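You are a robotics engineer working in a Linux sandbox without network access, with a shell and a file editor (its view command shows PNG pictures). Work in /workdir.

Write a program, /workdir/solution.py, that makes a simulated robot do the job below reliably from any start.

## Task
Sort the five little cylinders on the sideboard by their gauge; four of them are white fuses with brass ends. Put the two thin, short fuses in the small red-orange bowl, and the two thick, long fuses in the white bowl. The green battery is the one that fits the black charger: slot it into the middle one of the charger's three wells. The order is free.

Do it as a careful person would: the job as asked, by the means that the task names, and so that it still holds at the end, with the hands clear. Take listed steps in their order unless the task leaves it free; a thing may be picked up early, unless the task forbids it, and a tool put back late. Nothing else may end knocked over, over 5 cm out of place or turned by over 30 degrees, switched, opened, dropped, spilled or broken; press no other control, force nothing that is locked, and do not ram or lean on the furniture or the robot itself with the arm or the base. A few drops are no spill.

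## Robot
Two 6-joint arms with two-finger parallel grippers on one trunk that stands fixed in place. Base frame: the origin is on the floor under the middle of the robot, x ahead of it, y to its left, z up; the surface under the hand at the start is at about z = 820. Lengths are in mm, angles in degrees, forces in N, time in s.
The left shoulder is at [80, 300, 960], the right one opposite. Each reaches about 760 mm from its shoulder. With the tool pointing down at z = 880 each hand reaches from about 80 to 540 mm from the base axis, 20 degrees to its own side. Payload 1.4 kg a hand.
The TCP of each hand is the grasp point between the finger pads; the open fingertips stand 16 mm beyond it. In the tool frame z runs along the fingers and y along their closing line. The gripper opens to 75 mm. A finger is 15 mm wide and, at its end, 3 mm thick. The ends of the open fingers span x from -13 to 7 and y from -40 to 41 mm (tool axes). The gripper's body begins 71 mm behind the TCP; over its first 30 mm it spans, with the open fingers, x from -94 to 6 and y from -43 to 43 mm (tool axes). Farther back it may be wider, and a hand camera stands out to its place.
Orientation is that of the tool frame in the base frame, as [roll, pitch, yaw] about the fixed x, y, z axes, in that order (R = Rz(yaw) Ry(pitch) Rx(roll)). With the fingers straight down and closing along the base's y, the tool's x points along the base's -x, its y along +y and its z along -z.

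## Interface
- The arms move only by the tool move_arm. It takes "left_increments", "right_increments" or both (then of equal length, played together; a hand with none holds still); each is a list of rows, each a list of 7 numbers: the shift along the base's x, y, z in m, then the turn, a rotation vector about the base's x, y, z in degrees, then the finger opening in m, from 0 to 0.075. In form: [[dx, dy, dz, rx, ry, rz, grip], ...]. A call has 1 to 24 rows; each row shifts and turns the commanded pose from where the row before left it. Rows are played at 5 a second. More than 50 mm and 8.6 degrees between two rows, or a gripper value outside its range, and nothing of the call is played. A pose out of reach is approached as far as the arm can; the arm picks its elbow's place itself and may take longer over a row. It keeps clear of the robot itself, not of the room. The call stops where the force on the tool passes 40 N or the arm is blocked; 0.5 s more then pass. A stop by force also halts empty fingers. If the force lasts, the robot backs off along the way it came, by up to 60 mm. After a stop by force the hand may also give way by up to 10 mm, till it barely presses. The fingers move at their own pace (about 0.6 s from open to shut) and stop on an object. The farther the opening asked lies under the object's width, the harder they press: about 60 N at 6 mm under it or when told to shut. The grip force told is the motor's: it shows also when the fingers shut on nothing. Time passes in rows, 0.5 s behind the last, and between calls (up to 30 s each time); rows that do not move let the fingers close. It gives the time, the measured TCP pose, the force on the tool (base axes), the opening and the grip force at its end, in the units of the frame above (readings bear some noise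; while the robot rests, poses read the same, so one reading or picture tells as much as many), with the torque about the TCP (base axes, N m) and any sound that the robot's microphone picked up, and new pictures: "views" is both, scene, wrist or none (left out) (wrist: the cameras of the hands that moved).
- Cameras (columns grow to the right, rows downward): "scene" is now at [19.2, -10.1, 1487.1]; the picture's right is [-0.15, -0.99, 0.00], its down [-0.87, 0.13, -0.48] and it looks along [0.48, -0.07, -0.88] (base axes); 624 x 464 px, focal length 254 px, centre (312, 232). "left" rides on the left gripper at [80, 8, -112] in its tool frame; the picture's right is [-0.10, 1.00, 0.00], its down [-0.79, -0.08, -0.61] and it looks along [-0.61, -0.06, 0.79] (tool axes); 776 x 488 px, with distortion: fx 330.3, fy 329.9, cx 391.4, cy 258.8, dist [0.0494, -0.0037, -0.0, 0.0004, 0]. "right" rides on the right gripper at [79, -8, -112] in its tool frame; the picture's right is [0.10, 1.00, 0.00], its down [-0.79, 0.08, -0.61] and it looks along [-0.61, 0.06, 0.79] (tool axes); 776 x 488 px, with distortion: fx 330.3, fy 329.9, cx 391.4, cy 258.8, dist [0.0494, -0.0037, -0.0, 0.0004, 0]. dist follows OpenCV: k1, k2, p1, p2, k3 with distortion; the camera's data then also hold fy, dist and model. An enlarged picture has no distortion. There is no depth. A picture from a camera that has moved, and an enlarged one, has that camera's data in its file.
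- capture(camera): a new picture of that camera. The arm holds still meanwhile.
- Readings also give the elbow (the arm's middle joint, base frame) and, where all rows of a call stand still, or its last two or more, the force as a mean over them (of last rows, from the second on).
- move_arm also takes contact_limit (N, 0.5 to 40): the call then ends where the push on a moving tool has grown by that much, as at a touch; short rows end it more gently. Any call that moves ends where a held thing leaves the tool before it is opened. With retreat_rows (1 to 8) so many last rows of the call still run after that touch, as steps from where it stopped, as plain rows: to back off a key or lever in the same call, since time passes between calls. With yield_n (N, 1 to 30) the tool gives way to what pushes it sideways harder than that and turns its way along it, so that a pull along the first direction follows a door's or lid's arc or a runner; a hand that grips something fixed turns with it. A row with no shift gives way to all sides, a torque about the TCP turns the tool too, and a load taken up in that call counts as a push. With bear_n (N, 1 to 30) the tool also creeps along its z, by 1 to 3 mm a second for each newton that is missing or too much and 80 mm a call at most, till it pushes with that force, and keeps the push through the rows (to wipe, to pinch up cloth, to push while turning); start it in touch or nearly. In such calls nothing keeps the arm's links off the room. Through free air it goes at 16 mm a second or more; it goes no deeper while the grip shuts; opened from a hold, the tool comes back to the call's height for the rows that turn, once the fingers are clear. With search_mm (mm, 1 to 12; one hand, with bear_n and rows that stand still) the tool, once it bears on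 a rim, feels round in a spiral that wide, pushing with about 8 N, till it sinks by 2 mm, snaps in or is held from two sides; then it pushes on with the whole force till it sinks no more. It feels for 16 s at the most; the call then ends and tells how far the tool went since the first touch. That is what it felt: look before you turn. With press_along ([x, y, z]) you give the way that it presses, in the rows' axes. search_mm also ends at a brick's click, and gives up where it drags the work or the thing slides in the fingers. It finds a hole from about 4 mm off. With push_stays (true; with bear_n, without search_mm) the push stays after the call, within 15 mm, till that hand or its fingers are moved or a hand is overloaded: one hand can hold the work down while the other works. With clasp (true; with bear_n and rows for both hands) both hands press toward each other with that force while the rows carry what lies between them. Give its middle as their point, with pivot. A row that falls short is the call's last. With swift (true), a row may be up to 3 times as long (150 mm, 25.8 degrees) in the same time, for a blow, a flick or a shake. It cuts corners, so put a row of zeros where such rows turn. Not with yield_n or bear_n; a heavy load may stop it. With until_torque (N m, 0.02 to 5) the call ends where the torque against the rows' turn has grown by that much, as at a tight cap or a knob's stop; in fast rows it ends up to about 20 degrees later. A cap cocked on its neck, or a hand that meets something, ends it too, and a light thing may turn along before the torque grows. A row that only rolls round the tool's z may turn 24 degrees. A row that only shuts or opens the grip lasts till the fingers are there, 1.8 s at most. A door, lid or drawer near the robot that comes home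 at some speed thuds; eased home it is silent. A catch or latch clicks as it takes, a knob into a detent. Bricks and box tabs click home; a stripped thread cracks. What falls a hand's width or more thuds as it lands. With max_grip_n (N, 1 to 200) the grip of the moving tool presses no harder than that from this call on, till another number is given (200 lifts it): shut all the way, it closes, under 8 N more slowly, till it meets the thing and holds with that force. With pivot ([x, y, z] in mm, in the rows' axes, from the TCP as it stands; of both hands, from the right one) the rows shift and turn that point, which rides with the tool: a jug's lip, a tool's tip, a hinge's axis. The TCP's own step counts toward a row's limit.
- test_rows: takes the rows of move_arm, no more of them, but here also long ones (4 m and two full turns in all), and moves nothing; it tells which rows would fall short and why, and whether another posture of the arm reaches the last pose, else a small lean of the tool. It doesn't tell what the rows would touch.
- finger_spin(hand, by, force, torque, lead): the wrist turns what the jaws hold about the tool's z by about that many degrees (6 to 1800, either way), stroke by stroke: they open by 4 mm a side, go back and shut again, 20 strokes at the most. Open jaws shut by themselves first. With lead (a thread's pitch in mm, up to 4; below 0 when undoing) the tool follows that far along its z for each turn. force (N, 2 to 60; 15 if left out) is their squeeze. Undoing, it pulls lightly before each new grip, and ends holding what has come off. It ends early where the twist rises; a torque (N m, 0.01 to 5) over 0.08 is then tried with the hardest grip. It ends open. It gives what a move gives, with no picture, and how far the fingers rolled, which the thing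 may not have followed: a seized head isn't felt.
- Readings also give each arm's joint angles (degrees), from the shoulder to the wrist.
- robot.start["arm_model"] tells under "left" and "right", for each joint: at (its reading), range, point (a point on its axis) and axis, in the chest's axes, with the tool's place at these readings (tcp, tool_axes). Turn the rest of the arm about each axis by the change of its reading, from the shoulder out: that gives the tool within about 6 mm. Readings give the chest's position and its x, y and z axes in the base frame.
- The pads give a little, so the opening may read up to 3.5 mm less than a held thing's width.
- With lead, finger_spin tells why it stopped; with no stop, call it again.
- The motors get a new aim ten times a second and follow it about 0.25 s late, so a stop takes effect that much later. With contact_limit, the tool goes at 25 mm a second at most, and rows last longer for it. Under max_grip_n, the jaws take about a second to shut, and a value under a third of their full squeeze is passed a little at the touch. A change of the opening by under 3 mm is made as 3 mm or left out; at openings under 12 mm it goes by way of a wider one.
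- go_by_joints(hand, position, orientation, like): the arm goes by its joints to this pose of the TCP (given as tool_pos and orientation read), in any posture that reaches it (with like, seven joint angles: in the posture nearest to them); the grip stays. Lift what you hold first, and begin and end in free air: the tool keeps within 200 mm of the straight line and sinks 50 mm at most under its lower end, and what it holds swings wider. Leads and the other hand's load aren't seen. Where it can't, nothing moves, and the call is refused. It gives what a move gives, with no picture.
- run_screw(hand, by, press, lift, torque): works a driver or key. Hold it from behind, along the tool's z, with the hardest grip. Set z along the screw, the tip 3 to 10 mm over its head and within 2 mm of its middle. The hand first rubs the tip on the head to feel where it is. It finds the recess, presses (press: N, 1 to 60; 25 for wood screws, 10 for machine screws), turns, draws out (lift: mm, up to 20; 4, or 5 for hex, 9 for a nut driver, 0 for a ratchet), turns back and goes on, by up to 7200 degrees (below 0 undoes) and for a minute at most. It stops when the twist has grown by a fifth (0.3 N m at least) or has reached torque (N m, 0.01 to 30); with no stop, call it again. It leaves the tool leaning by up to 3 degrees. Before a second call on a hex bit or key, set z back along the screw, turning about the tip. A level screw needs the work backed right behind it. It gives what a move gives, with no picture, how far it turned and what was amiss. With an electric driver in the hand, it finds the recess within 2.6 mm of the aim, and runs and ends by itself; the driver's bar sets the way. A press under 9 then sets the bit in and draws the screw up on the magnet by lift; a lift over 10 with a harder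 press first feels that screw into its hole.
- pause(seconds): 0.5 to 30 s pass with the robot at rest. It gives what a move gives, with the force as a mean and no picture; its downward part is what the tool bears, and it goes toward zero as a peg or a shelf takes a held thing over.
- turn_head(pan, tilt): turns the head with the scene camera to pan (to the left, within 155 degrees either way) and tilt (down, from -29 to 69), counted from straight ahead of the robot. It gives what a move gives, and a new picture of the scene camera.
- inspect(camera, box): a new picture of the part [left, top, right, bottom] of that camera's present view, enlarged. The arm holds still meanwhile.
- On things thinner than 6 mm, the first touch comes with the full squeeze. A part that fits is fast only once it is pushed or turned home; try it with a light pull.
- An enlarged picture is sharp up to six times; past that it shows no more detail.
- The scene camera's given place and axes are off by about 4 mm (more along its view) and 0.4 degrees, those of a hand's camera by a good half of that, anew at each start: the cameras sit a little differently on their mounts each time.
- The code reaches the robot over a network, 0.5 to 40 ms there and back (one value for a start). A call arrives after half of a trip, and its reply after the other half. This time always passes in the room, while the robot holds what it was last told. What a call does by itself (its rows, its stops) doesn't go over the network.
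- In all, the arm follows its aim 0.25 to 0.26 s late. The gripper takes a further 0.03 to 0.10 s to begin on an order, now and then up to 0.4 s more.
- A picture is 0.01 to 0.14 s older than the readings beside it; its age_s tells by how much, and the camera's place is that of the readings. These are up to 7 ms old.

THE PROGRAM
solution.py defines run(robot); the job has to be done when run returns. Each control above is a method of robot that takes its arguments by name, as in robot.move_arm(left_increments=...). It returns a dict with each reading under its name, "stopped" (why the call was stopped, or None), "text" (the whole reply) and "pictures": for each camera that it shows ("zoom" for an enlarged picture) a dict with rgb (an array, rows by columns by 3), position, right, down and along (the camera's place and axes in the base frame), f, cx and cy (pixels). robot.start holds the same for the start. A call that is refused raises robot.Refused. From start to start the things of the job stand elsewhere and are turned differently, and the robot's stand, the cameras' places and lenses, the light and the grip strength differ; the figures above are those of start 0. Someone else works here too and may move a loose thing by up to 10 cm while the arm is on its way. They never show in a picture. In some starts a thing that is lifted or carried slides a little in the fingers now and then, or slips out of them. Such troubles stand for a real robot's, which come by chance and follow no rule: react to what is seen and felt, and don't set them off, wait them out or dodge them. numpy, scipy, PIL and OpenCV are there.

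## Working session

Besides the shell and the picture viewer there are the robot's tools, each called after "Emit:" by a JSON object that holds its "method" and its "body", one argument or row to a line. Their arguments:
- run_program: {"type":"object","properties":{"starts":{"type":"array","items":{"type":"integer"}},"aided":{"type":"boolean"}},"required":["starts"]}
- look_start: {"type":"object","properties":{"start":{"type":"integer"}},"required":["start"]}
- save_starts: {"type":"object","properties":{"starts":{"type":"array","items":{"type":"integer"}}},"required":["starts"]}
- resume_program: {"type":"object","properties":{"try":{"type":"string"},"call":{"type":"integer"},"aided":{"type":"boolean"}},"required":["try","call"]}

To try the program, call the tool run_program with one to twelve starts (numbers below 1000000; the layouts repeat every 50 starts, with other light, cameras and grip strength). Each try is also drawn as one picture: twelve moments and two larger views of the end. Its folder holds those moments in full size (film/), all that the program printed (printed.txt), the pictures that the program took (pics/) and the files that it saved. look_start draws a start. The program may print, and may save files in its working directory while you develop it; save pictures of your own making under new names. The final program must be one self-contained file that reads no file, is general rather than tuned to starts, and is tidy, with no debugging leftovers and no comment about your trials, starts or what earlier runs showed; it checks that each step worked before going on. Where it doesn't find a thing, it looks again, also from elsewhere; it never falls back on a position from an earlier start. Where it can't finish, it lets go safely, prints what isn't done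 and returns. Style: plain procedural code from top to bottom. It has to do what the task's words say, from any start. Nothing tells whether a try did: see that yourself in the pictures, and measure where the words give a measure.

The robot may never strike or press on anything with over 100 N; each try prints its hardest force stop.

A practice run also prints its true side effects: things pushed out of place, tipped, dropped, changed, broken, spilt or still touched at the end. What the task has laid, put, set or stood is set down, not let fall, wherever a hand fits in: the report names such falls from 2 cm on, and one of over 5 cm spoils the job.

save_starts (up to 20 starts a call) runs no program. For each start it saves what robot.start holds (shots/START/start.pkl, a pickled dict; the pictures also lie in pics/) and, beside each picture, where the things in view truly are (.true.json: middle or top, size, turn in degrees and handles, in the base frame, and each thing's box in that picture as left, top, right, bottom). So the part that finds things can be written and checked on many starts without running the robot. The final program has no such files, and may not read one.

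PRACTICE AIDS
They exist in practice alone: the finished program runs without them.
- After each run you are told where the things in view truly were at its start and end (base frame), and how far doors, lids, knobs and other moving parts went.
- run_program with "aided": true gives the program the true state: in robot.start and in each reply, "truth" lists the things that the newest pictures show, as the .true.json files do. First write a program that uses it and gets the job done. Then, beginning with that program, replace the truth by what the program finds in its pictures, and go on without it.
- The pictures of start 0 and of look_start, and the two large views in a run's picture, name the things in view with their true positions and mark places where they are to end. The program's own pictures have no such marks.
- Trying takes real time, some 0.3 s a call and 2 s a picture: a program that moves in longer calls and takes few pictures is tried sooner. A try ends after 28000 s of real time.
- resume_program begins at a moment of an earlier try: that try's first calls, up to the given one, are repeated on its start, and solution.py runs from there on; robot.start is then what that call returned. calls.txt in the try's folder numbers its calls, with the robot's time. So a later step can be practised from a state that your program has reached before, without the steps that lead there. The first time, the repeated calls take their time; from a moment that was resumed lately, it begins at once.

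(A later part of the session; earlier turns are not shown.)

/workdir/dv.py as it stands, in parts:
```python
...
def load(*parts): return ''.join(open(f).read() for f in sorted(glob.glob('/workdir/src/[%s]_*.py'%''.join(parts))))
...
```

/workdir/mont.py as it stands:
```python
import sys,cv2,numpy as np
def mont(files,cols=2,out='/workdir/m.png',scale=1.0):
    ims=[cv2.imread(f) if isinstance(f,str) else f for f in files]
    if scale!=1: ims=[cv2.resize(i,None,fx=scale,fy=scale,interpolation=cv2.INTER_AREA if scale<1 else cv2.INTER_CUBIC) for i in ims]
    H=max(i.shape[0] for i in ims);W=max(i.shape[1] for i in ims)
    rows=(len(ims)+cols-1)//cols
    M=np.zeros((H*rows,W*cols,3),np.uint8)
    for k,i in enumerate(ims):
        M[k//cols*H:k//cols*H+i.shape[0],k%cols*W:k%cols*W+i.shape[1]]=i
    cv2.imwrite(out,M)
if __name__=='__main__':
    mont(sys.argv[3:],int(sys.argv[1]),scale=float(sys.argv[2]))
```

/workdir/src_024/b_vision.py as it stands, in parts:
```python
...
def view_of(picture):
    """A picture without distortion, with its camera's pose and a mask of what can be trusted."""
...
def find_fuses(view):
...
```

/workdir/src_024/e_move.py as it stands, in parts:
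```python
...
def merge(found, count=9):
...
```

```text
truly, at the end (base frame, mm): 30 A cartridge fuse middle [581.0, -341.0, 834.0], turned 86.0 degrees; salsa bowl middle [581.0, -338.0, 842.0], turned 29.0 degrees; 30 A cartridge fuse middle [581.0, -326.0, 834.0], turned -90.0 degrees; 60 A cartridge fuse middle [539.0, 286.0, 844.0], turned 95.0 degrees; soup bowl middle [539.0, 303.0, 852.0], turned 13.0 degrees; 60 A cartridge fuse middle [540.0, 310.0, 839.0], turned 91.0 degrees; rechargeable battery middle [698.0, -30.0, 857.0], turned 111.0 degrees; charger well 2 top [700.0, -30.0, 832.0], turned -90.0 degrees; key card middle [540.0, 480.0, 821.0], turned 102.0 degrees; safe key 1 middle [559.0, -626.0, 970.0], slid to -0.0 (shut 0.0, open 2.0); safe key 4 middle [559.0, -626.0, 938.0], slid to -0.0 (shut 0.0, open 2.0); safe key 7 middle [559.0, -626.0, 906.0], slid to -0.0 (shut 0.0, open 2.0); safe key C middle [559.0, -626.0, 874.0], slid to -0.0 (shut 0.0, open 2.0); safe key 2 middle [559.0, -660.0, 970.0], slid to -0.0 (shut 0.0, open 2.0); safe key 5 middle [559.0, -660.0, 938.0], slid to -0.0 (shut 0.0, open 2.0); safe key 8 middle [559.0, -660.0, 906.0], slid to -0.0 (shut 0.0, open 2.0)
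truly, parts that move: vaporiser switch slides from 0 (shut) to 8 (open) mm: -0 at the start, -0 to -0 on the way, -0 at the end; games drawer slides from 0 (shut) to 312 (open) mm: 0 at the start, 0 to 0 on the way, 0 at the end; sideboard top drawer slides from 0 (shut) to 312 (open) mm: 0 at the start, 0 to 0 on the way, 0 at the end; charger switch slides from 0 (shut) to 14 (open) mm: 0 at the start, 0 to 0 on the way, 0 at the end; router switch slides from 0 (shut) to 14 (open) mm: 14 at the start, 14 to 14 on the way, 14 at the end; safe key 2 slides from 0 (shut) to 2 (open) mm: -0 at the start, -0 to -0 on the way, -0 at the end; safe door turns from 0 (shut) to 100 (open) degrees: 0 at the start, 0 to 0 on the way, 0 at the end; safe key 3 slides from 0 (shut) to 2 (open) mm: -0 at the start, -0 to -0 on the way, -0 at the end
Done: both thin fuses in the red bowl.
Done: both thick fuses in the white bowl.
Done: the battery in the charger's middle well.

start 217: the program ran to its end; ended at 413 s after 248 calls; force stops 0; side effects: none; picture: runs/025_start217/film.png
truly, at the start (base frame, mm): 30 A cartridge fuse middle [475.0, -250.0, 827.0], turned 78.0 degrees; salsa bowl middle [509.0, -355.0, 842.0], turned -90.0 degrees; 30 A cartridge fuse middle [423.0, -103.0, 827.0], turned 39.0 degrees; 60 A cartridge fuse middle [576.0, -163.0, 830.0], turned -111.0 degrees; soup bowl middle [400.0, 290.0, 852.0], turned 87.0 degrees; 60 A cartridge fuse middle [435.0, 177.0, 830.0], turned -108.0 degrees; rechargeable battery middle [500.0, -26.0, 845.0], turned -155.0 degrees; charger well 2 top [600.0, -30.0, 832.0], turned -90.0 degrees; key card middle [440.0, 480.0, 821.0], turned 102.0 degrees; games drawer middle [496.0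, -140.0, 713.0], slid to 0.0 (shut 0.0, open 312.0); sideboard top drawer middle [487.0, 367.0, 652.0], slid to 0.0 (shut 0.0, open 312.0); mosquito vaporiser middle [630.0, 190.0, 835.0], turned -90.0 degrees; router middle [680.0, -330.0, 905.0], turned -90.0 degrees; dynamo torch middle [647.0, 431.0, 840.0], turned -100.0 degrees; charger switch middle [562.0, -50.0, 863.0], slid to 0.0 (shut 0.0, open 14.0); battery charger middle [590.0, -30.0, 838.0], turned -90.0 degrees
truly, at the end (base frame, mm): 30 A cartridge fuse middle [506.0, -371.0, 834.0], turned 83.0 degrees; salsa bowl middle [509.0, -357.0, 842.0], turned -90.0 degrees; 30 A cartridge fuse middle [509.0, -346.0, 834.0], turned 85.0 degrees; 60 A cartridge fuse middle [400.0, 305.0, 843.0], turned -93.0 degrees; soup bowl middle [400.0, 289.0, 852.0], turned 87.0 degrees; 60 A cartridge fuse middle [401.0, 285.0, 839.0], turned -95.0 degrees; rechargeable battery middle [600.0, -29.0, 857.0], turned -150.0 degrees; charger well 2 top [600.0, -30.0, 832.0], turned -90.0 degrees; key card middle [440.0, 480.0, 821.0], turned 102.0 degrees; safe key 1 middle [459.0, -626.0, 970.0], slid to -0.0 (shut 0.0, open 2.0); safe key 4 middle [459.0, -626.0, 938.0], slid to -0.0 (shut 0.0, open 2.0); safe key 7 middle [459.0, -626.0, 906.0], slid to -0.0 (shut 0.0, open 2.0); safe key 5 middle [459.0, -660.0, 938.0], slid to -0.0 (shut 0.0, open 2.0); safe key 8 middle [459.0, -660.0, 906.0], slid to -0.0 (shut 0.0, open 2.0); safe door middle [470.0, -690.0, 942.0], turned to 0.0 degrees (shut 0.0, open 100.0); safe key 9 middle [459.0, -694.0, 906.0], slid to -0.0 (shut 0.0, open 2.0)
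truly, parts that move: games drawer slides from 0 (shut) to 312 (open) mm: 0 at the start, 0 to 0 on the way, 0 at the end; sideboard top drawer slides from 0 (shut) to 312 (open) mm: 0 at the start, 0 to 0 on the way, 0 at the end; charger switch slides from 0 (shut) to 14 (open) mm: 0 at the start, 0 to 0 on the way, 0 at the end; safe door turns from 0 (shut) to 100 (open) degrees: 0 at the start, 0 to 0 on the way, 0 at the end; bedding drawer slides from 0 (shut) to 312 (open) mm: 0 at the start, 0 to 0 on the way, 0 at the end; torch switch slides from 0 (shut) to 14 (open) mm: 0 at the start, 0 to 0 on the way, 0 at the end; vaporiser switch slides from 0 (shut) to 8 (open) mm: -0 at the start, -0 to -0 on the way, -0 at the end; safe key 1 slides from 0 (shut) to 2 (open) mm: -0 at the start, -0 to -0 on the way, -0 at the end
Done: both thin fuses in the red bowl.
Done: both thick fuses in the white bowl.
Done: the battery in the charger's middle well.

start 220: the program ran to its end; ended at 422 s after 242 calls; force stops 0; side effects: none; picture: runs/025_start220/film.png
truly, at the start (base frame, mm): 30 A cartridge fuse middle [491.0, -116.0, 827.0], turned -134.0 degrees; salsa bowl middle [418.0, -247.0, 842.0], turned -179.0 degrees; 30 A cartridge fuse middle [411.0, 72.0, 827.0], turned -144.0 degrees; 60 A cartridge fuse middle [530.0, -199.0, 830.0], turned 96.0 degrees; soup bowl middle [473.0, 333.0, 852.0], turned 27.0 degrees; 60 A cartridge fuse middle [472.0, 131.0, 830.0], turned 109.0 degrees; rechargeable battery middle [501.0, -66.0, 845.0], turned -21.0 degrees; charger well 2 top [600.0, 20.0, 832.0], turned -90.0 degrees; key card middle [440.0, 530.0, 821.0], turned 102.0 degrees; vaporiser switch middle [574.0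, 240.0, 832.0], slid to -0.0 (shut 0.0, open 8.0); router middle [680.0, -280.0, 905.0], turned -90.0 degrees; router switch middle [677.0, -330.0, 869.0], slid to 14.0 (shut 0.0, open 14.0); games drawer middle [496.0, -90.0, 713.0], slid to 0.0 (shut 0.0, open 312.0); sideboard top drawer middle [487.0, 417.0, 652.0], slid to 0.0 (shut 0.0, open 312.0); mosquito vaporiser middle [630.0, 240.0, 835.0], turned -90.0 degrees; charger switch middle [562.0, 0.0, 863.0], slid to 0.0 (shut 0.0, open 14.0)
truly, at the end (base frame, mm): 30 A cartridge fuse middle [417.0, -251.0, 834.0], turned -82.0 degrees; salsa bowl middle [418.0, -248.0, 842.0], turned -179.0 degrees; 30 A cartridge fuse middle [417.0, -235.0, 834.0], turned -82.0 degrees; 60 A cartridge fuse middle [471.0, 352.0, 845.0], turned 90.0 degrees; soup bowl middle [473.0, 333.0, 852.0], turned 27.0 degrees; 60 A cartridge fuse middle [474.0, 331.0, 839.0], turned 91.0 degrees; rechargeable battery middle [599.0, 19.0, 857.0], turned -9.0 degrees; charger well 2 top [600.0, 20.0, 832.0], turned -90.0 degrees; safe key 1 middle [459.0, -576.0, 970.0], slid to -0.0 (shut 0.0, open 2.0); key card middle [440.0, 530.0, 821.0], turned 102.0 degrees; safe key 4 middle [459.0, -576.0, 938.0], slid to -0.0 (shut 0.0, open 2.0); safe key 7 middle [459.0, -576.0, 906.0], slid to -0.0 (shut 0.0, open 2.0); safe key 2 middle [459.0, -610.0, 970.0], slid to -0.0 (shut 0.0, open 2.0); safe key C middle [459.0, -576.0, 874.0], slid to -0.0 (shut 0.0, open 2.0); safe key 5 middle [459.0, -610.0, 938.0], slid to -0.0 (shut 0.0, open 2.0); safe key 8 middle [459.0, -610.0, 906.0], slid to -0.0 (shut 0.0, open 2.0)
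truly, parts that move: vaporiser switch slides from 0 (shut) to 8 (open) mm: -0 at the start, -0 to -0 on the way, -0 at the end; router switch slides from 0 (shut) to 14 (open) mm: 14 at the start, 14 to 14 on the way, 14 at the end; games drawer slides from 0 (shut) to 312 (open) mm: 0 at the start, 0 to 0 on the way, 0 at the end; sideboard top drawer slides from 0 (shut) to 312 (open) mm: 0 at the start, 0 to 0 on the way, 0 at the end; charger switch slides from 0 (shut) to 14 (open) mm: 0 at the start, 0 to 0 on the way, 0 at the end; safe door turns from 0 (shut) to 100 (open) degrees: 0 at the start, 0 to 0 on the way, 0 at the end; bedding drawer slides from 0 (shut) to 312 (open) mm: 0 at the start, 0 to 0 on the way, 0 at the end; torch switch slides from 0 (shut) to 14 (open) mm: 0 at the start, 0 to 0 on the way, 0 at the end
Done: both thin fuses in the red bowl.
Done: both thick fuses in the white bowl.
Done: the battery in the charger's middle well.

start 223: the program ran to its end; ended at 453 s after 257 calls; force stops 0; side effects: none; picture: runs/025_start223/film.png
truly, at the start (base frame, mm): 30 A cartridge fuse middle [612.0, -94.0, 827.0], turned -24.0 degrees; salsa bowl middle [563.0, -274.0, 842.0], turned 87.0 degrees; 30 A cartridge fuse middle [435.0, 149.0, 827.0], turned -14.0 degrees; 60 A cartridge fuse middle [542.0, -34.0, 830.0], turned 45.0 degrees; soup bowl middle [488.0, 273.0, 852.0], turned 14.0 degrees; 60 A cartridge fuse middle [563.0, 82.0, 830.0], turned 158.0 degrees; rechargeable battery middle [414.0, -157.0, 845.0], turned -158.0 degrees; charger well 2 top [650.0, 20.0, 832.0], turned -90.0 degrees; key card middle [490.0, 530.0, 821.0], turned 102.0 degrees; mosquito vaporiser middle [680.0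, 240.0, 835.0], turned -90.0 degrees; sideboard top drawer middle [537.0, 417.0, 652.0], slid to 0.0 (shut 0.0, open 312.0); games drawer middle [546.0, -90.0, 713.0], slid to 0.0 (shut 0.0, open 312.0); router middle [730.0, -280.0, 905.0], turned -90.0 degrees; safe door middle [520.0, -640.0, 942.0], turned to 0.0 degrees (shut 0.0, open 100.0); charger switch middle [612.0, 0.0, 863.0], slid to 0.0 (shut 0.0, open 14.0); battery charger middle [640.0, 20.0, 838.0], turned -90.0 degrees
truly, at the end (base frame, mm): 30 A cartridge fuse middle [562.0, -261.0, 834.0], turned -87.0 degrees; salsa bowl middle [563.0, -274.0, 842.0], turned 87.0 degrees; 30 A cartridge fuse middle [563.0, -284.0, 834.0], turned -89.0 degrees; 60 A cartridge fuse middle [488.0, 267.0, 840.0], turned 85.0 degrees; soup bowl middle [488.0, 273.0, 852.0], turned 14.0 degrees; 60 A cartridge fuse middle [486.0, 288.0, 843.0], turned 85.0 degrees; rechargeable battery middle [650.0, 21.0, 857.0], turned -131.0 degrees; charger well 2 top [650.0, 20.0, 832.0], turned -90.0 degrees; safe key 1 middle [509.0, -576.0, 970.0], slid to -0.0 (shut 0.0, open 2.0); safe key 4 middle [509.0, -576.0, 938.0], slid to -0.0 (shut 0.0, open 2.0); safe key 7 middle [509.0, -576.0, 906.0], slid to -0.0 (shut 0.0, open 2.0); key card middle [490.0, 530.0, 821.0], turned 102.0 degrees; safe key 2 middle [509.0, -610.0, 970.0], slid to -0.0 (shut 0.0, open 2.0); safe key C middle [509.0, -576.0, 874.0], slid to -0.0 (shut 0.0, open 2.0); safe key 5 middle [509.0, -610.0, 938.0], slid to -0.0 (shut 0.0, open 2.0); safe key 8 middle [509.0, -610.0, 906.0], slid to -0.0 (shut 0.0, open 2.0)
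truly, parts that move: sideboard top drawer slides from 0 (shut) to 312 (open) mm: 0 at the start, 0 to 0 on the way, 0 at the end; games drawer slides from 0 (shut) to 312 (open) mm: 0 at the start, 0 to 0 on the way, 0 at the end; safe door turns from 0 (shut) to 100 (open) degrees: 0 at the start, 0 to 0 on the way, 0 at the end; charger switch slides from 0 (shut) to 14 (open) mm: 0 at the start, 0 to 0 on the way, 0 at the end; bedding drawer slides from 0 (shut) to 312 (open) mm: 0 at the start, 0 to 0 on the way, 0 at the end; vaporiser switch slides from 0 (shut) to 8 (open) mm: -0 at the start, -0 to -0 on the way, -0 at the end; safe key 1 slides from 0 (shut) to 2 (open) mm: -0 at the start, -0 to -0 on the way, -0 at the end; safe key 4 slides from 0 (shut) to 2 (open) mm: -0 at the start, -0 to -0 on the way, -0 at the end
Done: both thin fuses in the red bowl.
Done: both thick fuses in the white bowl.
Done: the battery in the charger's middle well.

start 225: the program ran to its end; ended at 442 s after 262 calls; force stops 0; side effects: none; picture: runs/025_start225/film.png
truly, at the start (base frame, mm): 30 A cartridge fuse middle [378.0, -170.0, 827.0], turned -73.0 degrees; salsa bowl middle [480.0, -232.0, 842.0], turned -20.0 degrees; 30 A cartridge fuse middle [498.0, -42.0, 827.0], turned 42.0 degrees; 60 A cartridge fuse middle [538.0, -115.0, 830.0], turned 113.0 degrees; soup bowl middle [459.0, 368.0, 852.0], turned 112.0 degrees; 60 A cartridge fuse middle [426.0, 147.0, 830.0], turned -73.0 degrees; rechargeable battery middle [387.0, 40.0, 845.0], turned -140.0 degrees; charger well 2 top [600.0, 20.0, 832.0], turned -90.0 degrees; key card middle [440.0, 530.0, 821.0], turned 102.0 degrees; router middle [680.0, -280.0,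 905.0], turned -90.0 degrees; games drawer middle [496.0, -90.0, 713.0], slid to 0.0 (shut 0.0, open 312.0); sideboard top drawer middle [487.0, 417.0, 652.0], slid to 0.0 (shut 0.0, open 312.0); mosquito vaporiser middle [630.0, 240.0, 835.0], turned -90.0 degrees; charger switch middle [562.0, 0.0, 863.0], slid to 0.0 (shut 0.0, open 14.0); torch switch middle [606.0, 488.0, 866.0], slid to 0.0 (shut 0.0, open 14.0); safe door middle [470.0, -640.0, 942.0], turned to 0.0 degrees (shut 0.0, open 100.0)
truly, at the end (base frame, mm): 30 A cartridge fuse middle [478.0, -219.0, 834.0], turned 98.0 degrees; salsa bowl middle [480.0, -232.0, 842.0], turned -20.0 degrees; 30 A cartridge fuse middle [479.0, -234.0, 834.0], turned -82.0 degrees; 60 A cartridge fuse middle [458.0, 380.0, 842.0], turned 96.0 degrees; soup bowl middle [459.0, 368.0, 852.0], turned 112.0 degrees; 60 A cartridge fuse middle [460.0, 360.0, 840.0], turned -84.0 degrees; rechargeable battery middle [600.0, 21.0, 857.0], turned -156.0 degrees; charger well 2 top [600.0, 20.0, 832.0], turned -90.0 degrees; safe key 1 middle [459.0, -576.0, 970.0], slid to -0.0 (shut 0.0, open 2.0); key card middle [440.0, 530.0, 821.0], turned 102.0 degrees; safe key 4 middle [459.0, -576.0, 938.0], slid to -0.0 (shut 0.0, open 2.0); safe key 7 middle [459.0, -576.0, 906.0], slid to -0.0 (shut 0.0, open 2.0); safe key 2 middle [459.0, -610.0, 970.0], slid to -0.0 (shut 0.0, open 2.0); safe key C middle [459.0, -576.0, 874.0], slid to -0.0 (shut 0.0, open 2.0); safe key 5 middle [459.0, -610.0, 938.0], slid to -0.0 (shut 0.0, open 2.0); safe key 8 middle [459.0, -610.0, 906.0], slid to -0.0 (shut 0.0, open 2.0)
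truly, parts that move: games drawer slides from 0 (shut) to 312 (open) mm: 0 at the start, 0 to 0 on the way, 0 at the end; sideboard top drawer slides from 0 (shut) to 312 (open) mm: 0 at the start, 0 to 0 on the way, 0 at the end; charger switch slides from 0 (shut) to 14 (open) mm: 0 at the start, 0 to 0 on the way, -0 at the end; torch switch slides from 0 (shut) to 14 (open) mm: 0 at the start, 0 to 0 on the way, 0 at the end; safe door turns from 0 (shut) to 100 (open) degrees: 0 at the start, 0 to 0 on the way, 0 at the end; bedding drawer slides from 0 (shut) to 312 (open) mm: 0 at the start, 0 to 0 on the way, 0 at the end; safe knob turns from 0 (shut) to 80 (open) degrees: 0 at the start, 0 to 0 on the way, 0 at the end; vaporiser switch slides from 0 (shut) to 8 (open) mm: -0 at the start, -0 to -0 on the way, -0 at the end
Done: both thin fuses in the red bowl.
Done: both thick fuses in the white bowl.
Done: the battery in the charger's middle well.

start 226: the program ran to its end; ended at 396 s after 227 calls; force stops 0; side effects: none; picture: runs/025_start226/film.png
truly, at the start (base frame, mm): 30 A cartridge fuse middle [460.0, -131.0, 827.0], turned -63.0 degrees; salsa bowl middle [478.0, -245.0, 842.0], turned 142.0 degrees; 30 A cartridge fuse middle [384.0, 180.0, 827.0], turned -175.0 degrees; 60 A cartridge fuse middle [455.0, -23.0, 830.0], turned 95.0 degrees; soup bowl middle [451.0, 356.0, 852.0], turned 40.0 degrees; 60 A cartridge fuse middle [481.0, 194.0, 830.0], turned 91.0 degrees; rechargeable battery middle [519.0, -41.0, 845.0], turned -69.0 degrees; charger well 2 top [600.0, 20.0, 832.0], turned -90.0 degrees; key card middle [440.0, 530.0, 821.0], turned 102.0 degrees; router middle [680.0, -280.0, 905.0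], turned -90.0 degrees; router switch middle [677.0, -330.0, 869.0], slid to 14.0 (shut 0.0, open 14.0); games drawer middle [496.0, -90.0, 713.0], slid to 0.0 (shut 0.0, open 312.0); sideboard top drawer middle [487.0, 417.0, 652.0], slid to 0.0 (shut 0.0, open 312.0); mosquito vaporiser middle [630.0, 240.0, 835.0], turned -90.0 degrees; charger switch middle [562.0, 0.0, 863.0], slid to 0.0 (shut 0.0, open 14.0); safe door middle [470.0, -640.0, 942.0], turned to 0.0 degrees (shut 0.0, open 100.0)
truly, at the end (base frame, mm): 30 A cartridge fuse middle [480.0, -256.0, 834.0], turned -87.0 degrees; salsa bowl middle [478.0, -245.0, 842.0], turned 142.0 degrees; 30 A cartridge fuse middle [476.0, -238.0, 834.0], turned 94.0 degrees; 60 A cartridge fuse middle [447.0, 372.0, 843.0], turned 103.0 degrees; soup bowl middle [451.0, 356.0, 852.0], turned 40.0 degrees; 60 A cartridge fuse middle [450.0, 352.0, 839.0], turned 103.0 degrees; rechargeable battery middle [599.0, 22.0, 857.0], turned -68.0 degrees; charger well 2 top [600.0, 20.0, 832.0], turned -90.0 degrees; safe key 1 middle [459.0, -576.0, 970.0], slid to -0.0 (shut 0.0, open 2.0); key card middle [440.0, 530.0, 821.0], turned 102.0 degrees; safe key 4 middle [459.0, -576.0, 938.0], slid to -0.0 (shut 0.0, open 2.0); safe key 7 middle [459.0, -576.0, 906.0], slid to -0.0 (shut 0.0, open 2.0); safe key 2 middle [459.0, -610.0, 970.0], slid to -0.0 (shut 0.0, open 2.0); safe key C middle [459.0, -576.0, 874.0], slid to -0.0 (shut 0.0, open 2.0); safe key 5 middle [459.0, -610.0, 938.0], slid to -0.0 (shut 0.0, open 2.0); safe key 8 middle [459.0, -610.0, 906.0], slid to -0.0 (shut 0.0, open 2.0)
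truly, parts that move: router switch slides from 0 (shut) to 14 (open) mm: 14 at the start, 14 to 14 on the way, 14 at the end; games drawer slides from 0 (shut) to 312 (open) mm: 0 at the start, 0 to 0 on the way, 0 at the end; sideboard top drawer slides from 0 (shut) to 312 (open) mm: 0 at the start, 0 to 0 on the way, 0 at the end; charger switch slides from 0 (shut) to 14 (open) mm: 0 at the start, 0 to 0 on the way, 0 at the end; safe door turns from 0 (shut) to 100 (open) degrees: 0 at the start, 0 to 0 on the way, 0 at the end; torch switch slides from 0 (shut) to 14 (open) mm: 0 at the start, 0 to 0 on the way, 0 at the end; bedding drawer slides from 0 (shut) to 312 (open) mm: 0 at the start, 0 to 0 on the way, 0 at the end; safe knob turns from 0 (shut) to 80 (open) degrees: 0 at the start, 0 to 0 on the way, 0 at the end
Setback: the thick fuse is not where it was.
Done: both thin fuses in the red bowl.
Done: both thick fuses in the white bowl.
Done: the battery in the charger's middle well.
```

View /workdir/runs/025_start211/film.png

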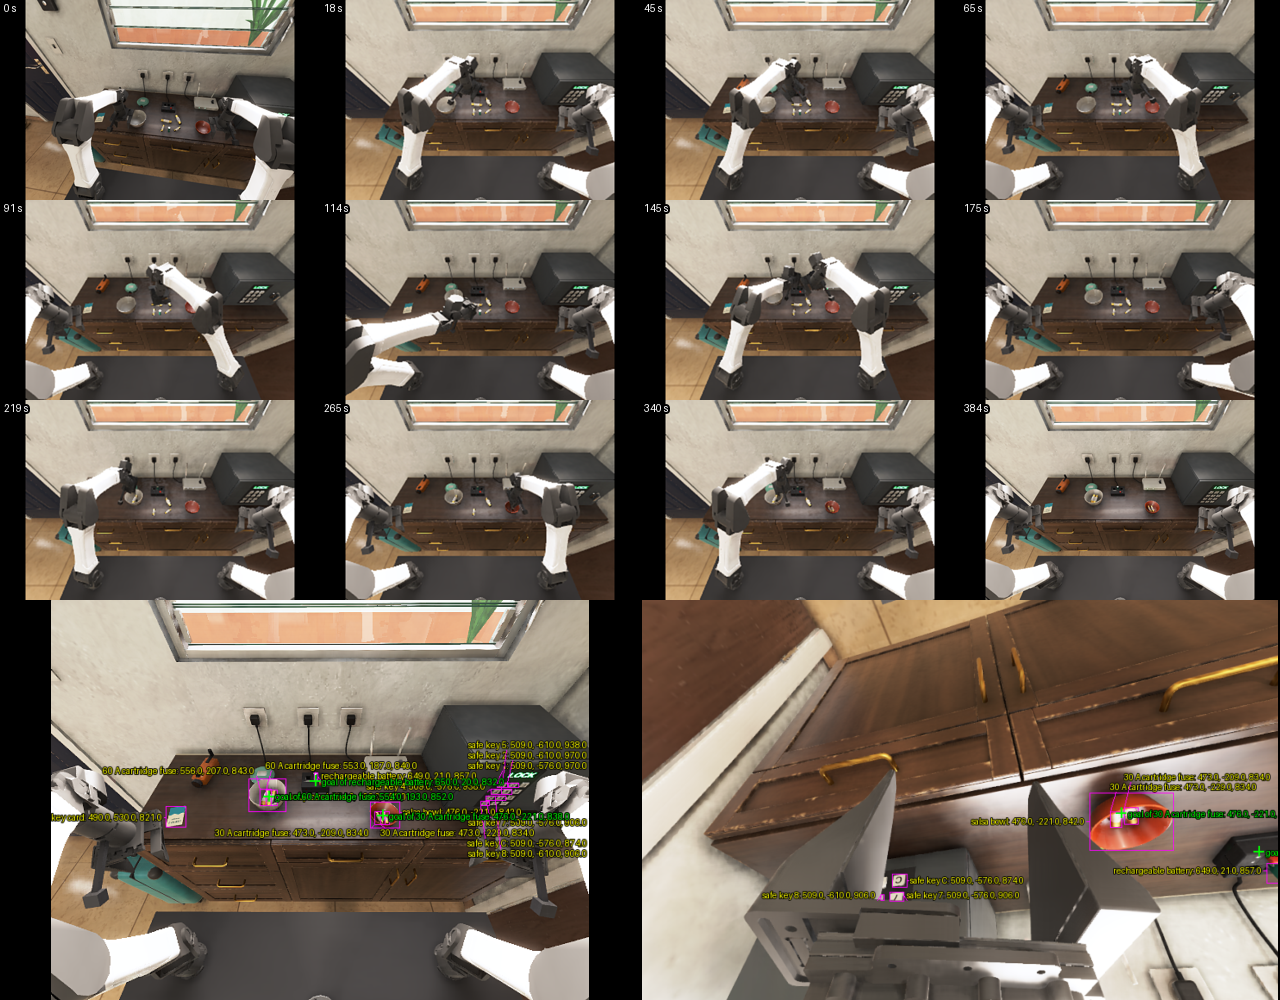

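```bash
cd /workdir && ls runs/025_start211 runs/025_start211/pics | tr '\n' ' ' && head -c 600 runs/025_start211/calls.txt && cmp solution.py solution_025.py
```

```text
runs/025_start211: calls.txt film film.png pics printed.txt solution.py  runs/025_start211/pics: 000_left.json 000_left.png 000_right.json 000_right.png 000_scene.json 000_scene.png 001_scene.json 001_scene.png 007_zoom.json 007_zoom.png 008_zoom.json 008_zoom.png 009_zoom.json 009_zoom.png 013_left.json 013_left.png 016_left.json 016_left.png 019_left.json 019_left.png 021_left.json 021_left.png 024_left.json 024_left.png 027_left.json 027_left.png 030_left.json 030_left.png 037_right.json 037_right.png 040_right.json 040_right.png 043_right.json 043_right.png 045_right.json 045_right.png 048_right.json 048_right.png 051_right.json 051_right.png 054_right.json 054_right.png 060_left.json 060_left.png 063_left.json 063_left.png 074_left.json 074_left.png 081_left.json 081_left.png 082_zoom.json 082_zoom.png 083_right.json 083_right.png 084_zoom.json 084_zoom.png 088_left.json 088_left.png 089_zoom.json 089_zoom.png 090_right.json 090_right.png 091_zoom.json 091_zoom.png 116_zoom.json 116_zoom.png 117_zoom.json 117_zoom.png 118_zoom.json 118_zoom.png 122_left.json 122_left.png 125_left.json 125_left.png 137_left.json 137_left.png 151_left.json 151_left.png 153_zoom.json 153_zoom.png 154_zoom.json 154_zoom.png 155_zoom.json 155_zoom.png 159_right.json 159_right.png 162_right.json 162_right.png 175_right.json 175_right.png 186_right.json 186_right.png 188_zoom.json 188_zoom.png 189_zoom.json 189_zoom.png 190_zoom.json 190_zoom.png 194_right.json 194_right.png 197_right.json 197_right.png 211_right.json 211_right.png 221_right.json 221_right.png 223_zoom.json 223_zoom.png 224_zoom.json 224_zoom.png 225_zoom.json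 225_zoom.png 229_left.json 229_left.png 232_left.json 232_left.png 245_left.json 245_left.png 256_left.json 256_left.png 259_zoom.json 259_zoom.png 260_zoom.json 260_zoom.png 261_zoom.json 261_zoom.png 1 1.1 s turn_head
2 2.2 s move_arm
3 5.4 s move_arm
4 6.7 s move_arm
5 9.8 s move_arm
6 9.8 s inspect
7 9.8 s inspect
8 9.8 s inspect
9 18.3 s move_arm
10 19.8 s move_arm
11 20.7 s move_arm
12 25.0 s move_arm
13 25.9 s move_arm
14 31.4 s move_arm
15 32.3 s move_arm
16 35.2 s move_arm
17 36.1 s move_arm
18 39.0 s move_arm
19 39.9 s move_arm
20 45.5 s move_arm
21 46.4 s move_arm
22 50.6 s move_arm
23 51.5 s move_arm
24 57.5 s move_arm
25 59.6 s move_arm
26 65.0 s move_arm
27 66.5 s move_arm
28 67.4 s move_arm
29 71.4 s move_arm
30 72.3 s move_arm
31 77.7 s move_arm
32 78.7 s move_arm
33 81.4 s m
```

```bash
cd /workdir && sed -n 50,66p runs/025_start211/calls.txt | tr '\n' ';'; ls runs/025_start211/film; python3 - <<'E'
import cv2,json,glob,numpy as np
d='runs/025_start211/'
ims=[]
for n in ('054_right','060_left','063_left','074_left'):
    j=json.load(open(d+'pics/'+n+'.json'));print(n,j['position'])
    ims.append(cv2.putText(cv2.resize(cv2.imread(d+'pics/'+n+'.png'),(620,390)),n,(5,25),0,0.8,(0,255,255),2))
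F=sorted(glob.glob(d+'film/*'))
for f in F[4:6]:
    m=cv2.imread(f);h,w=m.shape[:2];ims.append(cv2.resize(m[int(h*.3):int(h*.75),int(w*.2):int(w*.73)],(620,390)))
cv2.imwrite('m.png',np.vstack([np.hstack(ims[i:i+2]) for i in (0,2,4)]))
E
```

```text
50 123.0 s move_arm;51 123.8 s move_arm;52 125.1 s move_arm;53 125.8 s move_arm;54 127.9 s move_arm;55 131.2 s move_arm;56 132.1 s move_arm;57 137.5 s move_arm;58 138.8 s move_arm;59 140.0 s move_arm;60 141.1 s move_arm;61 141.8 s move_arm;62 142.7 s move_arm;63 142.7 s inspect;64 143.7 s move_arm;65 143.7 s inspect;66 144.6 s move_arm;00_0s.png
01_18s.png
02_45s.png
03_65s.png
04_91s.png
05_114s.png
06_145s.png
07_175s.png
08_219s.png
09_265s.png
10_340s.png
11_384s.png
054_right [413.0, -76.4, 1010.1]
060_left [287.8, 146.6, 924.8]
063_left [337.4, 104.1, 887.0]
074_left [527.6, 95.5, 933.5]
```

View /workdir/m.png

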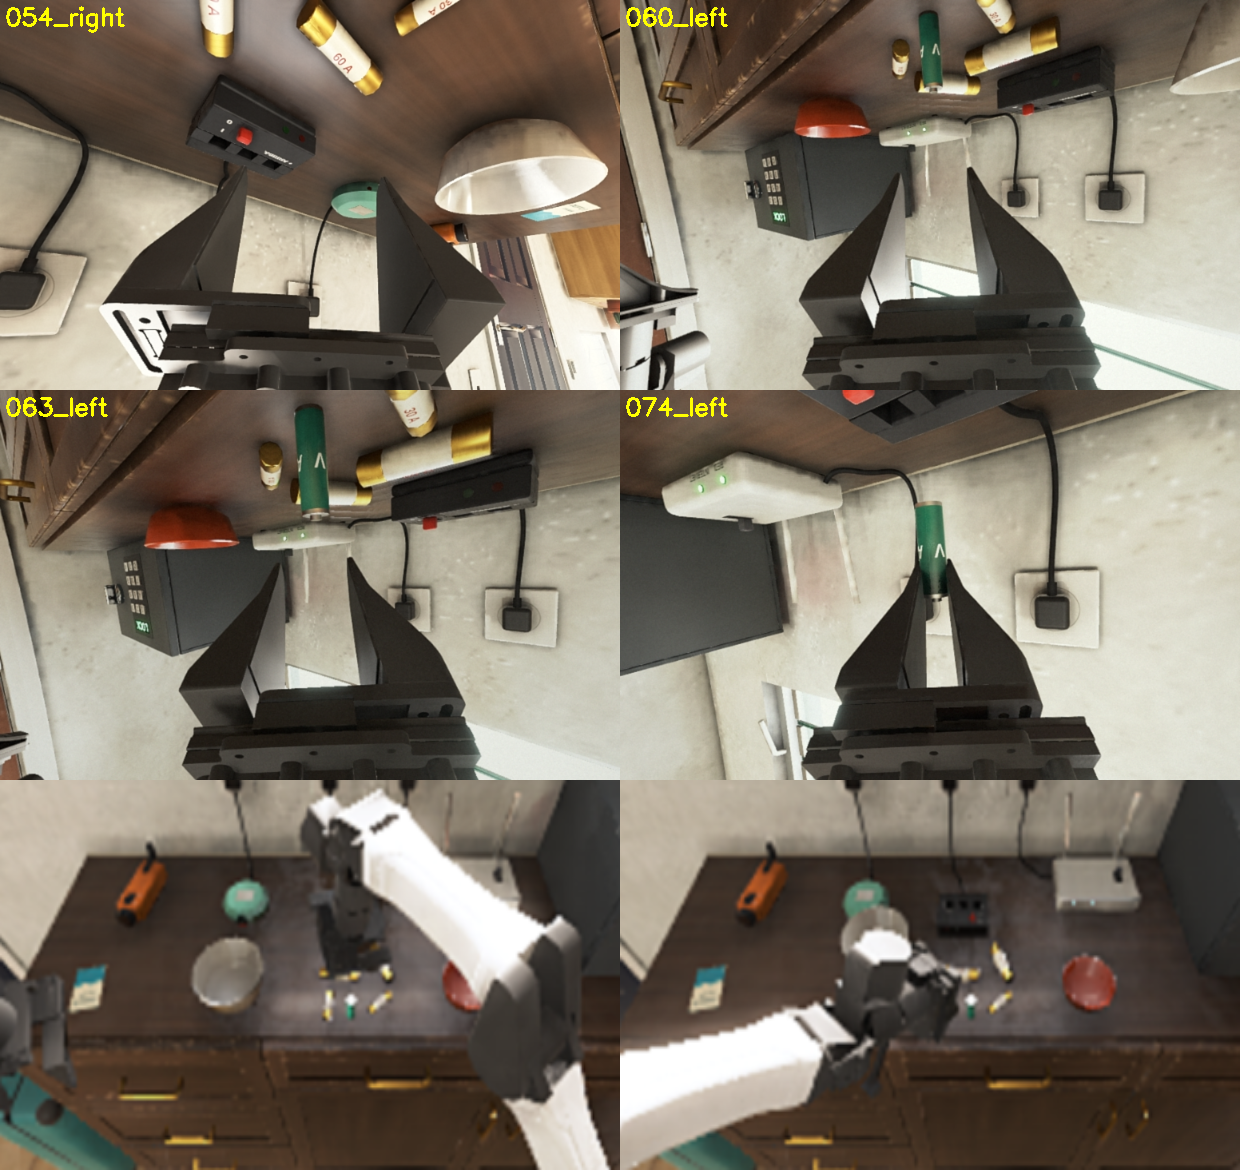

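```bash
cd /workdir && cat > z10.py <<'E'
from dv import *
for d in sorted(glob.glob('/workdir/runs/%s_*'%sys.argv[1])):
    Z=sorted(glob.glob(d+'/pics/*_zoom.json'));J=[json.load(open(f)) for f in Z]
    sc=[(f,j) for f,j in zip(Z,J) if j['position'][2]>1300]
    print(os.path.basename(d),'insertion attempts',(len(Z)-len(sc))/4,'scene zooms',len(sc),flush=True)
    if os.path.basename(d)[9:] in sys.argv[2:]:
        prev=None
        for i in range(0,len(sc),3):
            V=[view_of(dict(j,rgb=cv2.imread(f[:-4]+'png')[...,::-1].copy())) for f,j in sc[i:i+3]]
            T=merge([t for v in V for t in find_fuses(v)])
            print('   ',os.path.basename(sc[i][0])[:3],' '.join('%s%s'%(t['kind'],t['c'][:2].round()) for t in sorted(T,key=lambda t:t['c'][1])))
E
python3 z10.py 025 202 206 226
```

```text
025_start200 insertion attempts 1.0 scene zooms 21
025_start202 insertion attempts 1.0 scene zooms 21
    007 thin[ 434. -310.] thick[ 451. -156.] thick[547.  43.] thin[450.  98.]
    122 thin[ 434. -310.] thick[ 451. -156.] thick[547.  43.] thin[451.  98.]
    163 thin[ 434. -310.] thick[ 451. -156.] thin[451.  98.] thick[532. 316.]
    175 thin[ 405. -379.] thick[ 451. -156.] thin[451.  98.] thick[532. 316.]
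    211 thick[ 451. -156.] thin[451.  98.] thick[532. 316.]
    246 thin[450.  98.]
    283 thin[ 547. -311.]
025_start206 insertion attempts 1.0 scene zooms 24
    007 thick[577. -93.] thin[522. -24.] thin[392.  39.] thick[463. 130.]
    114 thick[577. -93.] thin[522. -24.] thin[392.  38.] thick[463. 129.]
    152 thick[577. -93.] thin[522. -24.] thin[392.  38.] thick[445. 401.]
    167 thick[577. -93.] thin[522. -24.] thin[389. 139.] thick[445. 401.]
    205 thin[ 469. -245.] thick[577. -93.] thin[522. -24.] thick[445. 401.]
    240 thin[ 473. -253.] thin[ 471. -228.] thick[577. -93.] thick[445. 401.]
    273 thin[ 473. -253.] thin[ 471. -228.] thick[416.   0.] thick[445. 401.]
    310 thin[ 473. -253.] thin[ 471. -228.]
025_start208 insertion attempts 1.0 scene zooms 21
025_start211 insertion attempts 1.0 scene zooms 18
025_start213 insertion attempts 1.0 scene zooms 21
025_start214 insertion attempts 1.0 scene zooms 21
025_start217 insertion attempts 1.0 scene zooms 21
025_start220 insertion attempts 1.0 scene zooms 21
025_start223 insertion attempts 1.0 scene zooms 21
025_start225 insertion attempts 1.0 scene zooms 21
025_start226 insertion attempts 1.0 scene zooms 21
    007 thin[ 460. -134.] thick[455. -26.] thin[384. 177.] thick[481. 191.]
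    112 thin[ 460. -134.] thick[455. -26.] thin[384. 177.] thick[481. 191.]
    146 thin[ 460. -134.] thick[456. -26.] thin[384. 177.] thick[455. 355.]
    178 thin[ 485. -253.] thick[455. -26.] thin[384. 177.] thick[455. 355.]
    193 thin[ 485. -253.] thick[496.  42.] thin[384. 177.] thick[455. 355.]
    226 thin[ 485. -253.] thin[384. 177.] thick[454. 375.]
    261 thin[ 484. -262.] thin[ 481. -244.] thick[454. 375.]
```

Emit:
{"method": "run_program", "body": {
  "starts": [230,231,232,233,235,236,238,239,241,242,245,247],
  "aided": false
}}

```text
start 230: the program ran to its end; ended at 447 s after 258 calls; force stops 0; side effects: none; picture: runs/026_start230/film.png
truly, at the start (base frame, mm): 30 A cartridge fuse middle [504.0, -84.0, 827.0], turned -165.0 degrees; salsa bowl middle [453.0, -239.0, 842.0], turned -13.0 degrees; 30 A cartridge fuse middle [474.0, 70.0, 827.0], turned -6.0 degrees; 60 A cartridge fuse middle [564.0, -114.0, 830.0], turned -160.0 degrees; soup bowl middle [515.0, 320.0, 852.0], turned -42.0 degrees; 60 A cartridge fuse middle [417.0, 39.0, 830.0], turned -160.0 degrees; rechargeable battery middle [432.0, -87.0, 845.0], turned -33.0 degrees; charger well 2 top [650.0, -30.0, 832.0], turned -90.0 degrees; key card middle [490.0, 480.0, 821.0], turned 102.0 degrees; vaporiser switch middle [624.0, 190.0, 832.0], slid to -0.0 (shut 0.0, open 8.0); games drawer middle [546.0, -140.0, 713.0], slid to 0.0 (shut 0.0, open 312.0); sideboard top drawer middle [537.0, 367.0, 652.0], slid to 0.0 (shut 0.0, open 312.0); mosquito vaporiser middle [680.0, 190.0, 835.0], turned -90.0 degrees; router middle [730.0, -330.0, 905.0], turned -90.0 degrees; charger switch middle [612.0, -50.0, 863.0], slid to 0.0 (shut 0.0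, open 14.0); battery charger middle [640.0, -30.0, 838.0], turned -90.0 degrees
truly, at the end (base frame, mm): 30 A cartridge fuse middle [454.0, -251.0, 834.0], turned -82.0 degrees; salsa bowl middle [453.0, -239.0, 842.0], turned -13.0 degrees; 30 A cartridge fuse middle [450.0, -227.0, 834.0], turned -70.0 degrees; 60 A cartridge fuse middle [516.0, 332.0, 842.0], turned -87.0 degrees; soup bowl middle [515.0, 320.0, 852.0], turned -42.0 degrees; 60 A cartridge fuse middle [516.0, 312.0, 840.0], turned -87.0 degrees; rechargeable battery middle [650.0, -30.0, 857.0], turned -17.0 degrees; charger well 2 top [650.0, -30.0, 832.0], turned -90.0 degrees; key card middle [490.0, 480.0, 821.0], turned 102.0 degrees; safe key 1 middle [509.0, -626.0, 970.0], slid to -0.0 (shut 0.0, open 2.0); safe key 4 middle [509.0, -626.0, 938.0], slid to -0.0 (shut 0.0, open 2.0); safe key 7 middle [509.0, -626.0, 906.0], slid to -0.0 (shut 0.0, open 2.0); safe key C middle [509.0, -626.0, 874.0], slid to -0.0 (shut 0.0, open 2.0); safe key 2 middle [509.0, -660.0, 970.0], slid to -0.0 (shut 0.0, open 2.0); safe key 5 middle [509.0, -660.0, 938.0], slid to -0.0 (shut 0.0, open 2.0); safe key 8 middle [509.0, -660.0, 906.0], slid to -0.0 (shut 0.0, open 2.0)
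truly, parts that move: vaporiser switch slides from 0 (shut) to 8 (open) mm: -0 at the start, -0 to -0 on the way, -0 at the end; games drawer slides from 0 (shut) to 312 (open) mm: 0 at the start, 0 to 0 on the way, 0 at the end; sideboard top drawer slides from 0 (shut) to 312 (open) mm: 0 at the start, 0 to 0 on the way, 0 at the end; charger switch slides from 0 (shut) to 14 (open) mm: 0 at the start, 0 to 0 on the way, 0 at the end; safe door turns from 0 (shut) to 100 (open) degrees: 0 at the start, 0 to 0 on the way, 0 at the end; bedding drawer slides from 0 (shut) to 312 (open) mm: 0 at the start, 0 to 0 on the way, 0 at the end; torch switch slides from 0 (shut) to 14 (open) mm: 0 at the start, 0 to 0 on the way, 0 at the end; safe key 1 slides from 0 (shut) to 2 (open) mm: -0 at the start, -0 to -0 on the way, -0 at the end
Done: both thin fuses in the red bowl.
Done: both thick fuses in the white bowl.
Done: the battery in the charger's middle well.

start 231: the program ran to its end; ended at 452 s after 264 calls; force stops 0; side effects: none; picture: runs/026_start231/film.png
truly, at the start (base frame, mm): 30 A cartridge fuse middle [546.0, -216.0, 827.0], turned 70.0 degrees; salsa bowl middle [492.0, -360.0, 842.0], turned 53.0 degrees; 30 A cartridge fuse middle [471.0, -78.0, 827.0], turned 86.0 degrees; 60 A cartridge fuse middle [623.0, -281.0, 830.0], turned -179.0 degrees; soup bowl middle [470.0, 220.0, 852.0], turned -138.0 degrees; 60 A cartridge fuse middle [533.0, -49.0, 830.0], turned -7.0 degrees; rechargeable battery middle [537.0, -257.0, 845.0], turned 1.0 degrees; charger well 2 top [650.0, -80.0, 832.0], turned -90.0 degrees; games drawer middle [546.0, -190.0, 713.0], slid to 0.0 (shut 0.0, open 312.0); charger switch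 middle [612.0, -100.0, 863.0], slid to 0.0 (shut 0.0, open 14.0); sideboard top drawer middle [537.0, 317.0, 652.0], slid to 0.0 (shut 0.0, open 312.0); battery charger middle [640.0, -80.0, 838.0], turned -90.0 degrees; router middle [730.0, -380.0, 905.0], turned -90.0 degrees; vaporiser switch middle [624.0, 140.0, 832.0], slid to -0.0 (shut 0.0, open 8.0); dynamo torch middle [697.0, 381.0, 840.0], turned -100.0 degrees; mosquito vaporiser middle [680.0, 140.0, 835.0], turned -90.0 degrees
truly, at the end (base frame, mm): 30 A cartridge fuse middle [489.0, -372.0, 834.0], turned 81.0 degrees; salsa bowl middle [492.0, -360.0, 842.0], turned 53.0 degrees; 30 A cartridge fuse middle [491.0, -350.0, 834.0], turned -99.0 degrees; 60 A cartridge fuse middle [463.0, 206.0, 842.0], turned -102.0 degrees; soup bowl middle [469.0, 220.0, 852.0], turned -138.0 degrees; 60 A cartridge fuse middle [469.0, 226.0, 840.0], turned 76.0 degrees; rechargeable battery middle [649.0, -80.0, 857.0], turned 15.0 degrees; charger well 2 top [650.0, -80.0, 832.0], turned -90.0 degrees; key card middle [490.0, 430.0, 821.0], turned 102.0 degrees; safe key 1 middle [509.0, -676.0, 970.0], slid to -0.0 (shut 0.0, open 2.0); safe key 4 middle [509.0, -676.0, 938.0], slid to -0.0 (shut 0.0, open 2.0); safe key 7 middle [509.0, -676.0, 906.0], slid to -0.0 (shut 0.0, open 2.0); safe key C middle [509.0, -676.0, 874.0], slid to -0.0 (shut 0.0, open 2.0); safe key 8 middle [509.0, -710.0, 906.0], slid to -0.0 (shut 0.0, open 2.0); torch switch middle [656.0, 388.0, 866.0], slid to 0.0 (shut 0.0, open 14.0); safe key 0 middle [509.0, -710.0, 874.0], slid to -0.0 (shut 0.0, open 2.0)
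truly, parts that move: games drawer slides from 0 (shut) to 312 (open) mm: 0 at the start, 0 to 0 on the way, 0 at the end; charger switch slides from 0 (shut) to 14 (open) mm: 0 at the start, 0 to 0 on the way, 0 at the end; sideboard top drawer slides from 0 (shut) to 312 (open) mm: 0 at the start, 0 to 0 on the way, 0 at the end; vaporiser switch slides from 0 (shut) to 8 (open) mm: -0 at the start, -0 to -0 on the way, -0 at the end; safe door turns from 0 (shut) to 100 (open) degrees: 0 at the start, 0 to 0 on the way, 0 at the end; torch switch slides from 0 (shut) to 14 (open) mm: 0 at the start, 0 to 0 on the way, 0 at the end; safe key 1 slides from 0 (shut) to 2 (open) mm: -0 at the start, -0 to -0 on the way, -0 at the end; safe key 4 slides from 0 (shut) to 2 (open) mm: -0 at the start, -0 to -0 on the way, -0 at the end
Setback: the thin fuse is not where it was.
Done: both thin fuses in the red bowl.
Done: both thick fuses in the white bowl.
Done: the battery in the charger's middle well.

start 232: the program ran to its end; ended at 385 s after 224 calls; force stops 0; side effects: none; picture: runs/026_start232/film.png
truly, at the start (base frame, mm): 30 A cartridge fuse middle [465.0, -49.0, 827.0], turned 157.0 degrees; salsa bowl middle [521.0, -237.0, 842.0], turned 122.0 degrees; 30 A cartridge fuse middle [438.0, 60.0, 827.0], turned 99.0 degrees; 60 A cartridge fuse middle [539.0, -77.0, 830.0], turned -130.0 degrees; soup bowl middle [503.0, 306.0, 852.0], turned 44.0 degrees; 60 A cartridge fuse middle [438.0, 115.0, 830.0], turned -89.0 degrees; rechargeable battery middle [540.0, 36.0, 845.0], turned 102.0 degrees; charger well 2 top [650.0, 20.0, 832.0], turned -90.0 degrees; key card middle [490.0, 530.0, 821.0], turned 102.0 degrees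; mosquito vaporiser middle [680.0, 240.0, 835.0], turned -90.0 degrees; sideboard top drawer middle [537.0, 417.0, 652.0], slid to 0.0 (shut 0.0, open 312.0); games drawer middle [546.0, -90.0, 713.0], slid to 0.0 (shut 0.0, open 312.0); torch switch middle [656.0, 488.0, 866.0], slid to 0.0 (shut 0.0, open 14.0); router middle [730.0, -280.0, 905.0], turned -90.0 degrees; router switch middle [727.0, -330.0, 869.0], slid to 14.0 (shut 0.0, open 14.0); dynamo torch middle [697.0, 481.0, 840.0], turned -100.0 degrees
truly, at the end (base frame, mm): 30 A cartridge fuse middle [524.0, -251.0, 834.0], turned 100.0 degrees; salsa bowl middle [521.0, -237.0, 842.0], turned 122.0 degrees; 30 A cartridge fuse middle [520.0, -229.0, 834.0], turned 104.0 degrees; 60 A cartridge fuse middle [504.0, 247.0, 844.0], turned -105.0 degrees; soup bowl middle [503.0, 230.0, 852.0], turned 41.0 degrees; 60 A cartridge fuse middle [502.0, 227.0, 840.0], turned -104.0 degrees; rechargeable battery middle [649.0, 21.0, 857.0], turned 106.0 degrees; charger well 2 top [650.0, 20.0, 832.0], turned -90.0 degrees; key card middle [490.0, 530.0, 821.0], turned 102.0 degrees; safe key 1 middle [509.0, -576.0, 970.0], slid to -0.0 (shut 0.0, open 2.0); safe key 4 middle [509.0, -576.0, 938.0], slid to -0.0 (shut 0.0, open 2.0); safe key 7 middle [509.0, -576.0, 906.0], slid to -0.0 (shut 0.0, open 2.0); safe key 2 middle [509.0, -610.0, 970.0], slid to -0.0 (shut 0.0, open 2.0); safe key C middle [509.0, -576.0, 874.0], slid to -0.0 (shut 0.0, open 2.0); safe key 5 middle [509.0, -610.0, 938.0], slid to -0.0 (shut 0.0, open 2.0); safe key 8 middle [509.0, -610.0, 906.0], slid to -0.0 (shut 0.0, open 2.0)
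truly, parts that move: sideboard top drawer slides from 0 (shut) to 312 (open) mm: 0 at the start, 0 to 0 on the way, 0 at the end; games drawer slides from 0 (shut) to 312 (open) mm: 0 at the start, 0 to 0 on the way, 0 at the end; torch switch slides from 0 (shut) to 14 (open) mm: 0 at the start, 0 to 0 on the way, 0 at the end; router switch slides from 0 (shut) to 14 (open) mm: 14 at the start, 14 to 14 on the way, 14 at the end; charger switch slides from 0 (shut) to 14 (open) mm: 0 at the start, 0 to 0 on the way, 0 at the end; safe door turns from 0 (shut) to 100 (open) degrees: 0 at the start, 0 to 0 on the way, 0 at the end; bedding drawer slides from 0 (shut) to 312 (open) mm: 0 at the start, 0 to 0 on the way, 0 at the end; vaporiser switch slides from 0 (shut) to 8 (open) mm: -0 at the start, -0 to -0 on the way, -0 at the end
Done: both thin fuses in the red bowl.
Done: both thick fuses in the white bowl.
Done: the battery in the charger's middle well.

start 233: the program ran to its end; ended at 473 s after 270 calls; force stops 0; side effects: none; picture: runs/026_start233/film.png
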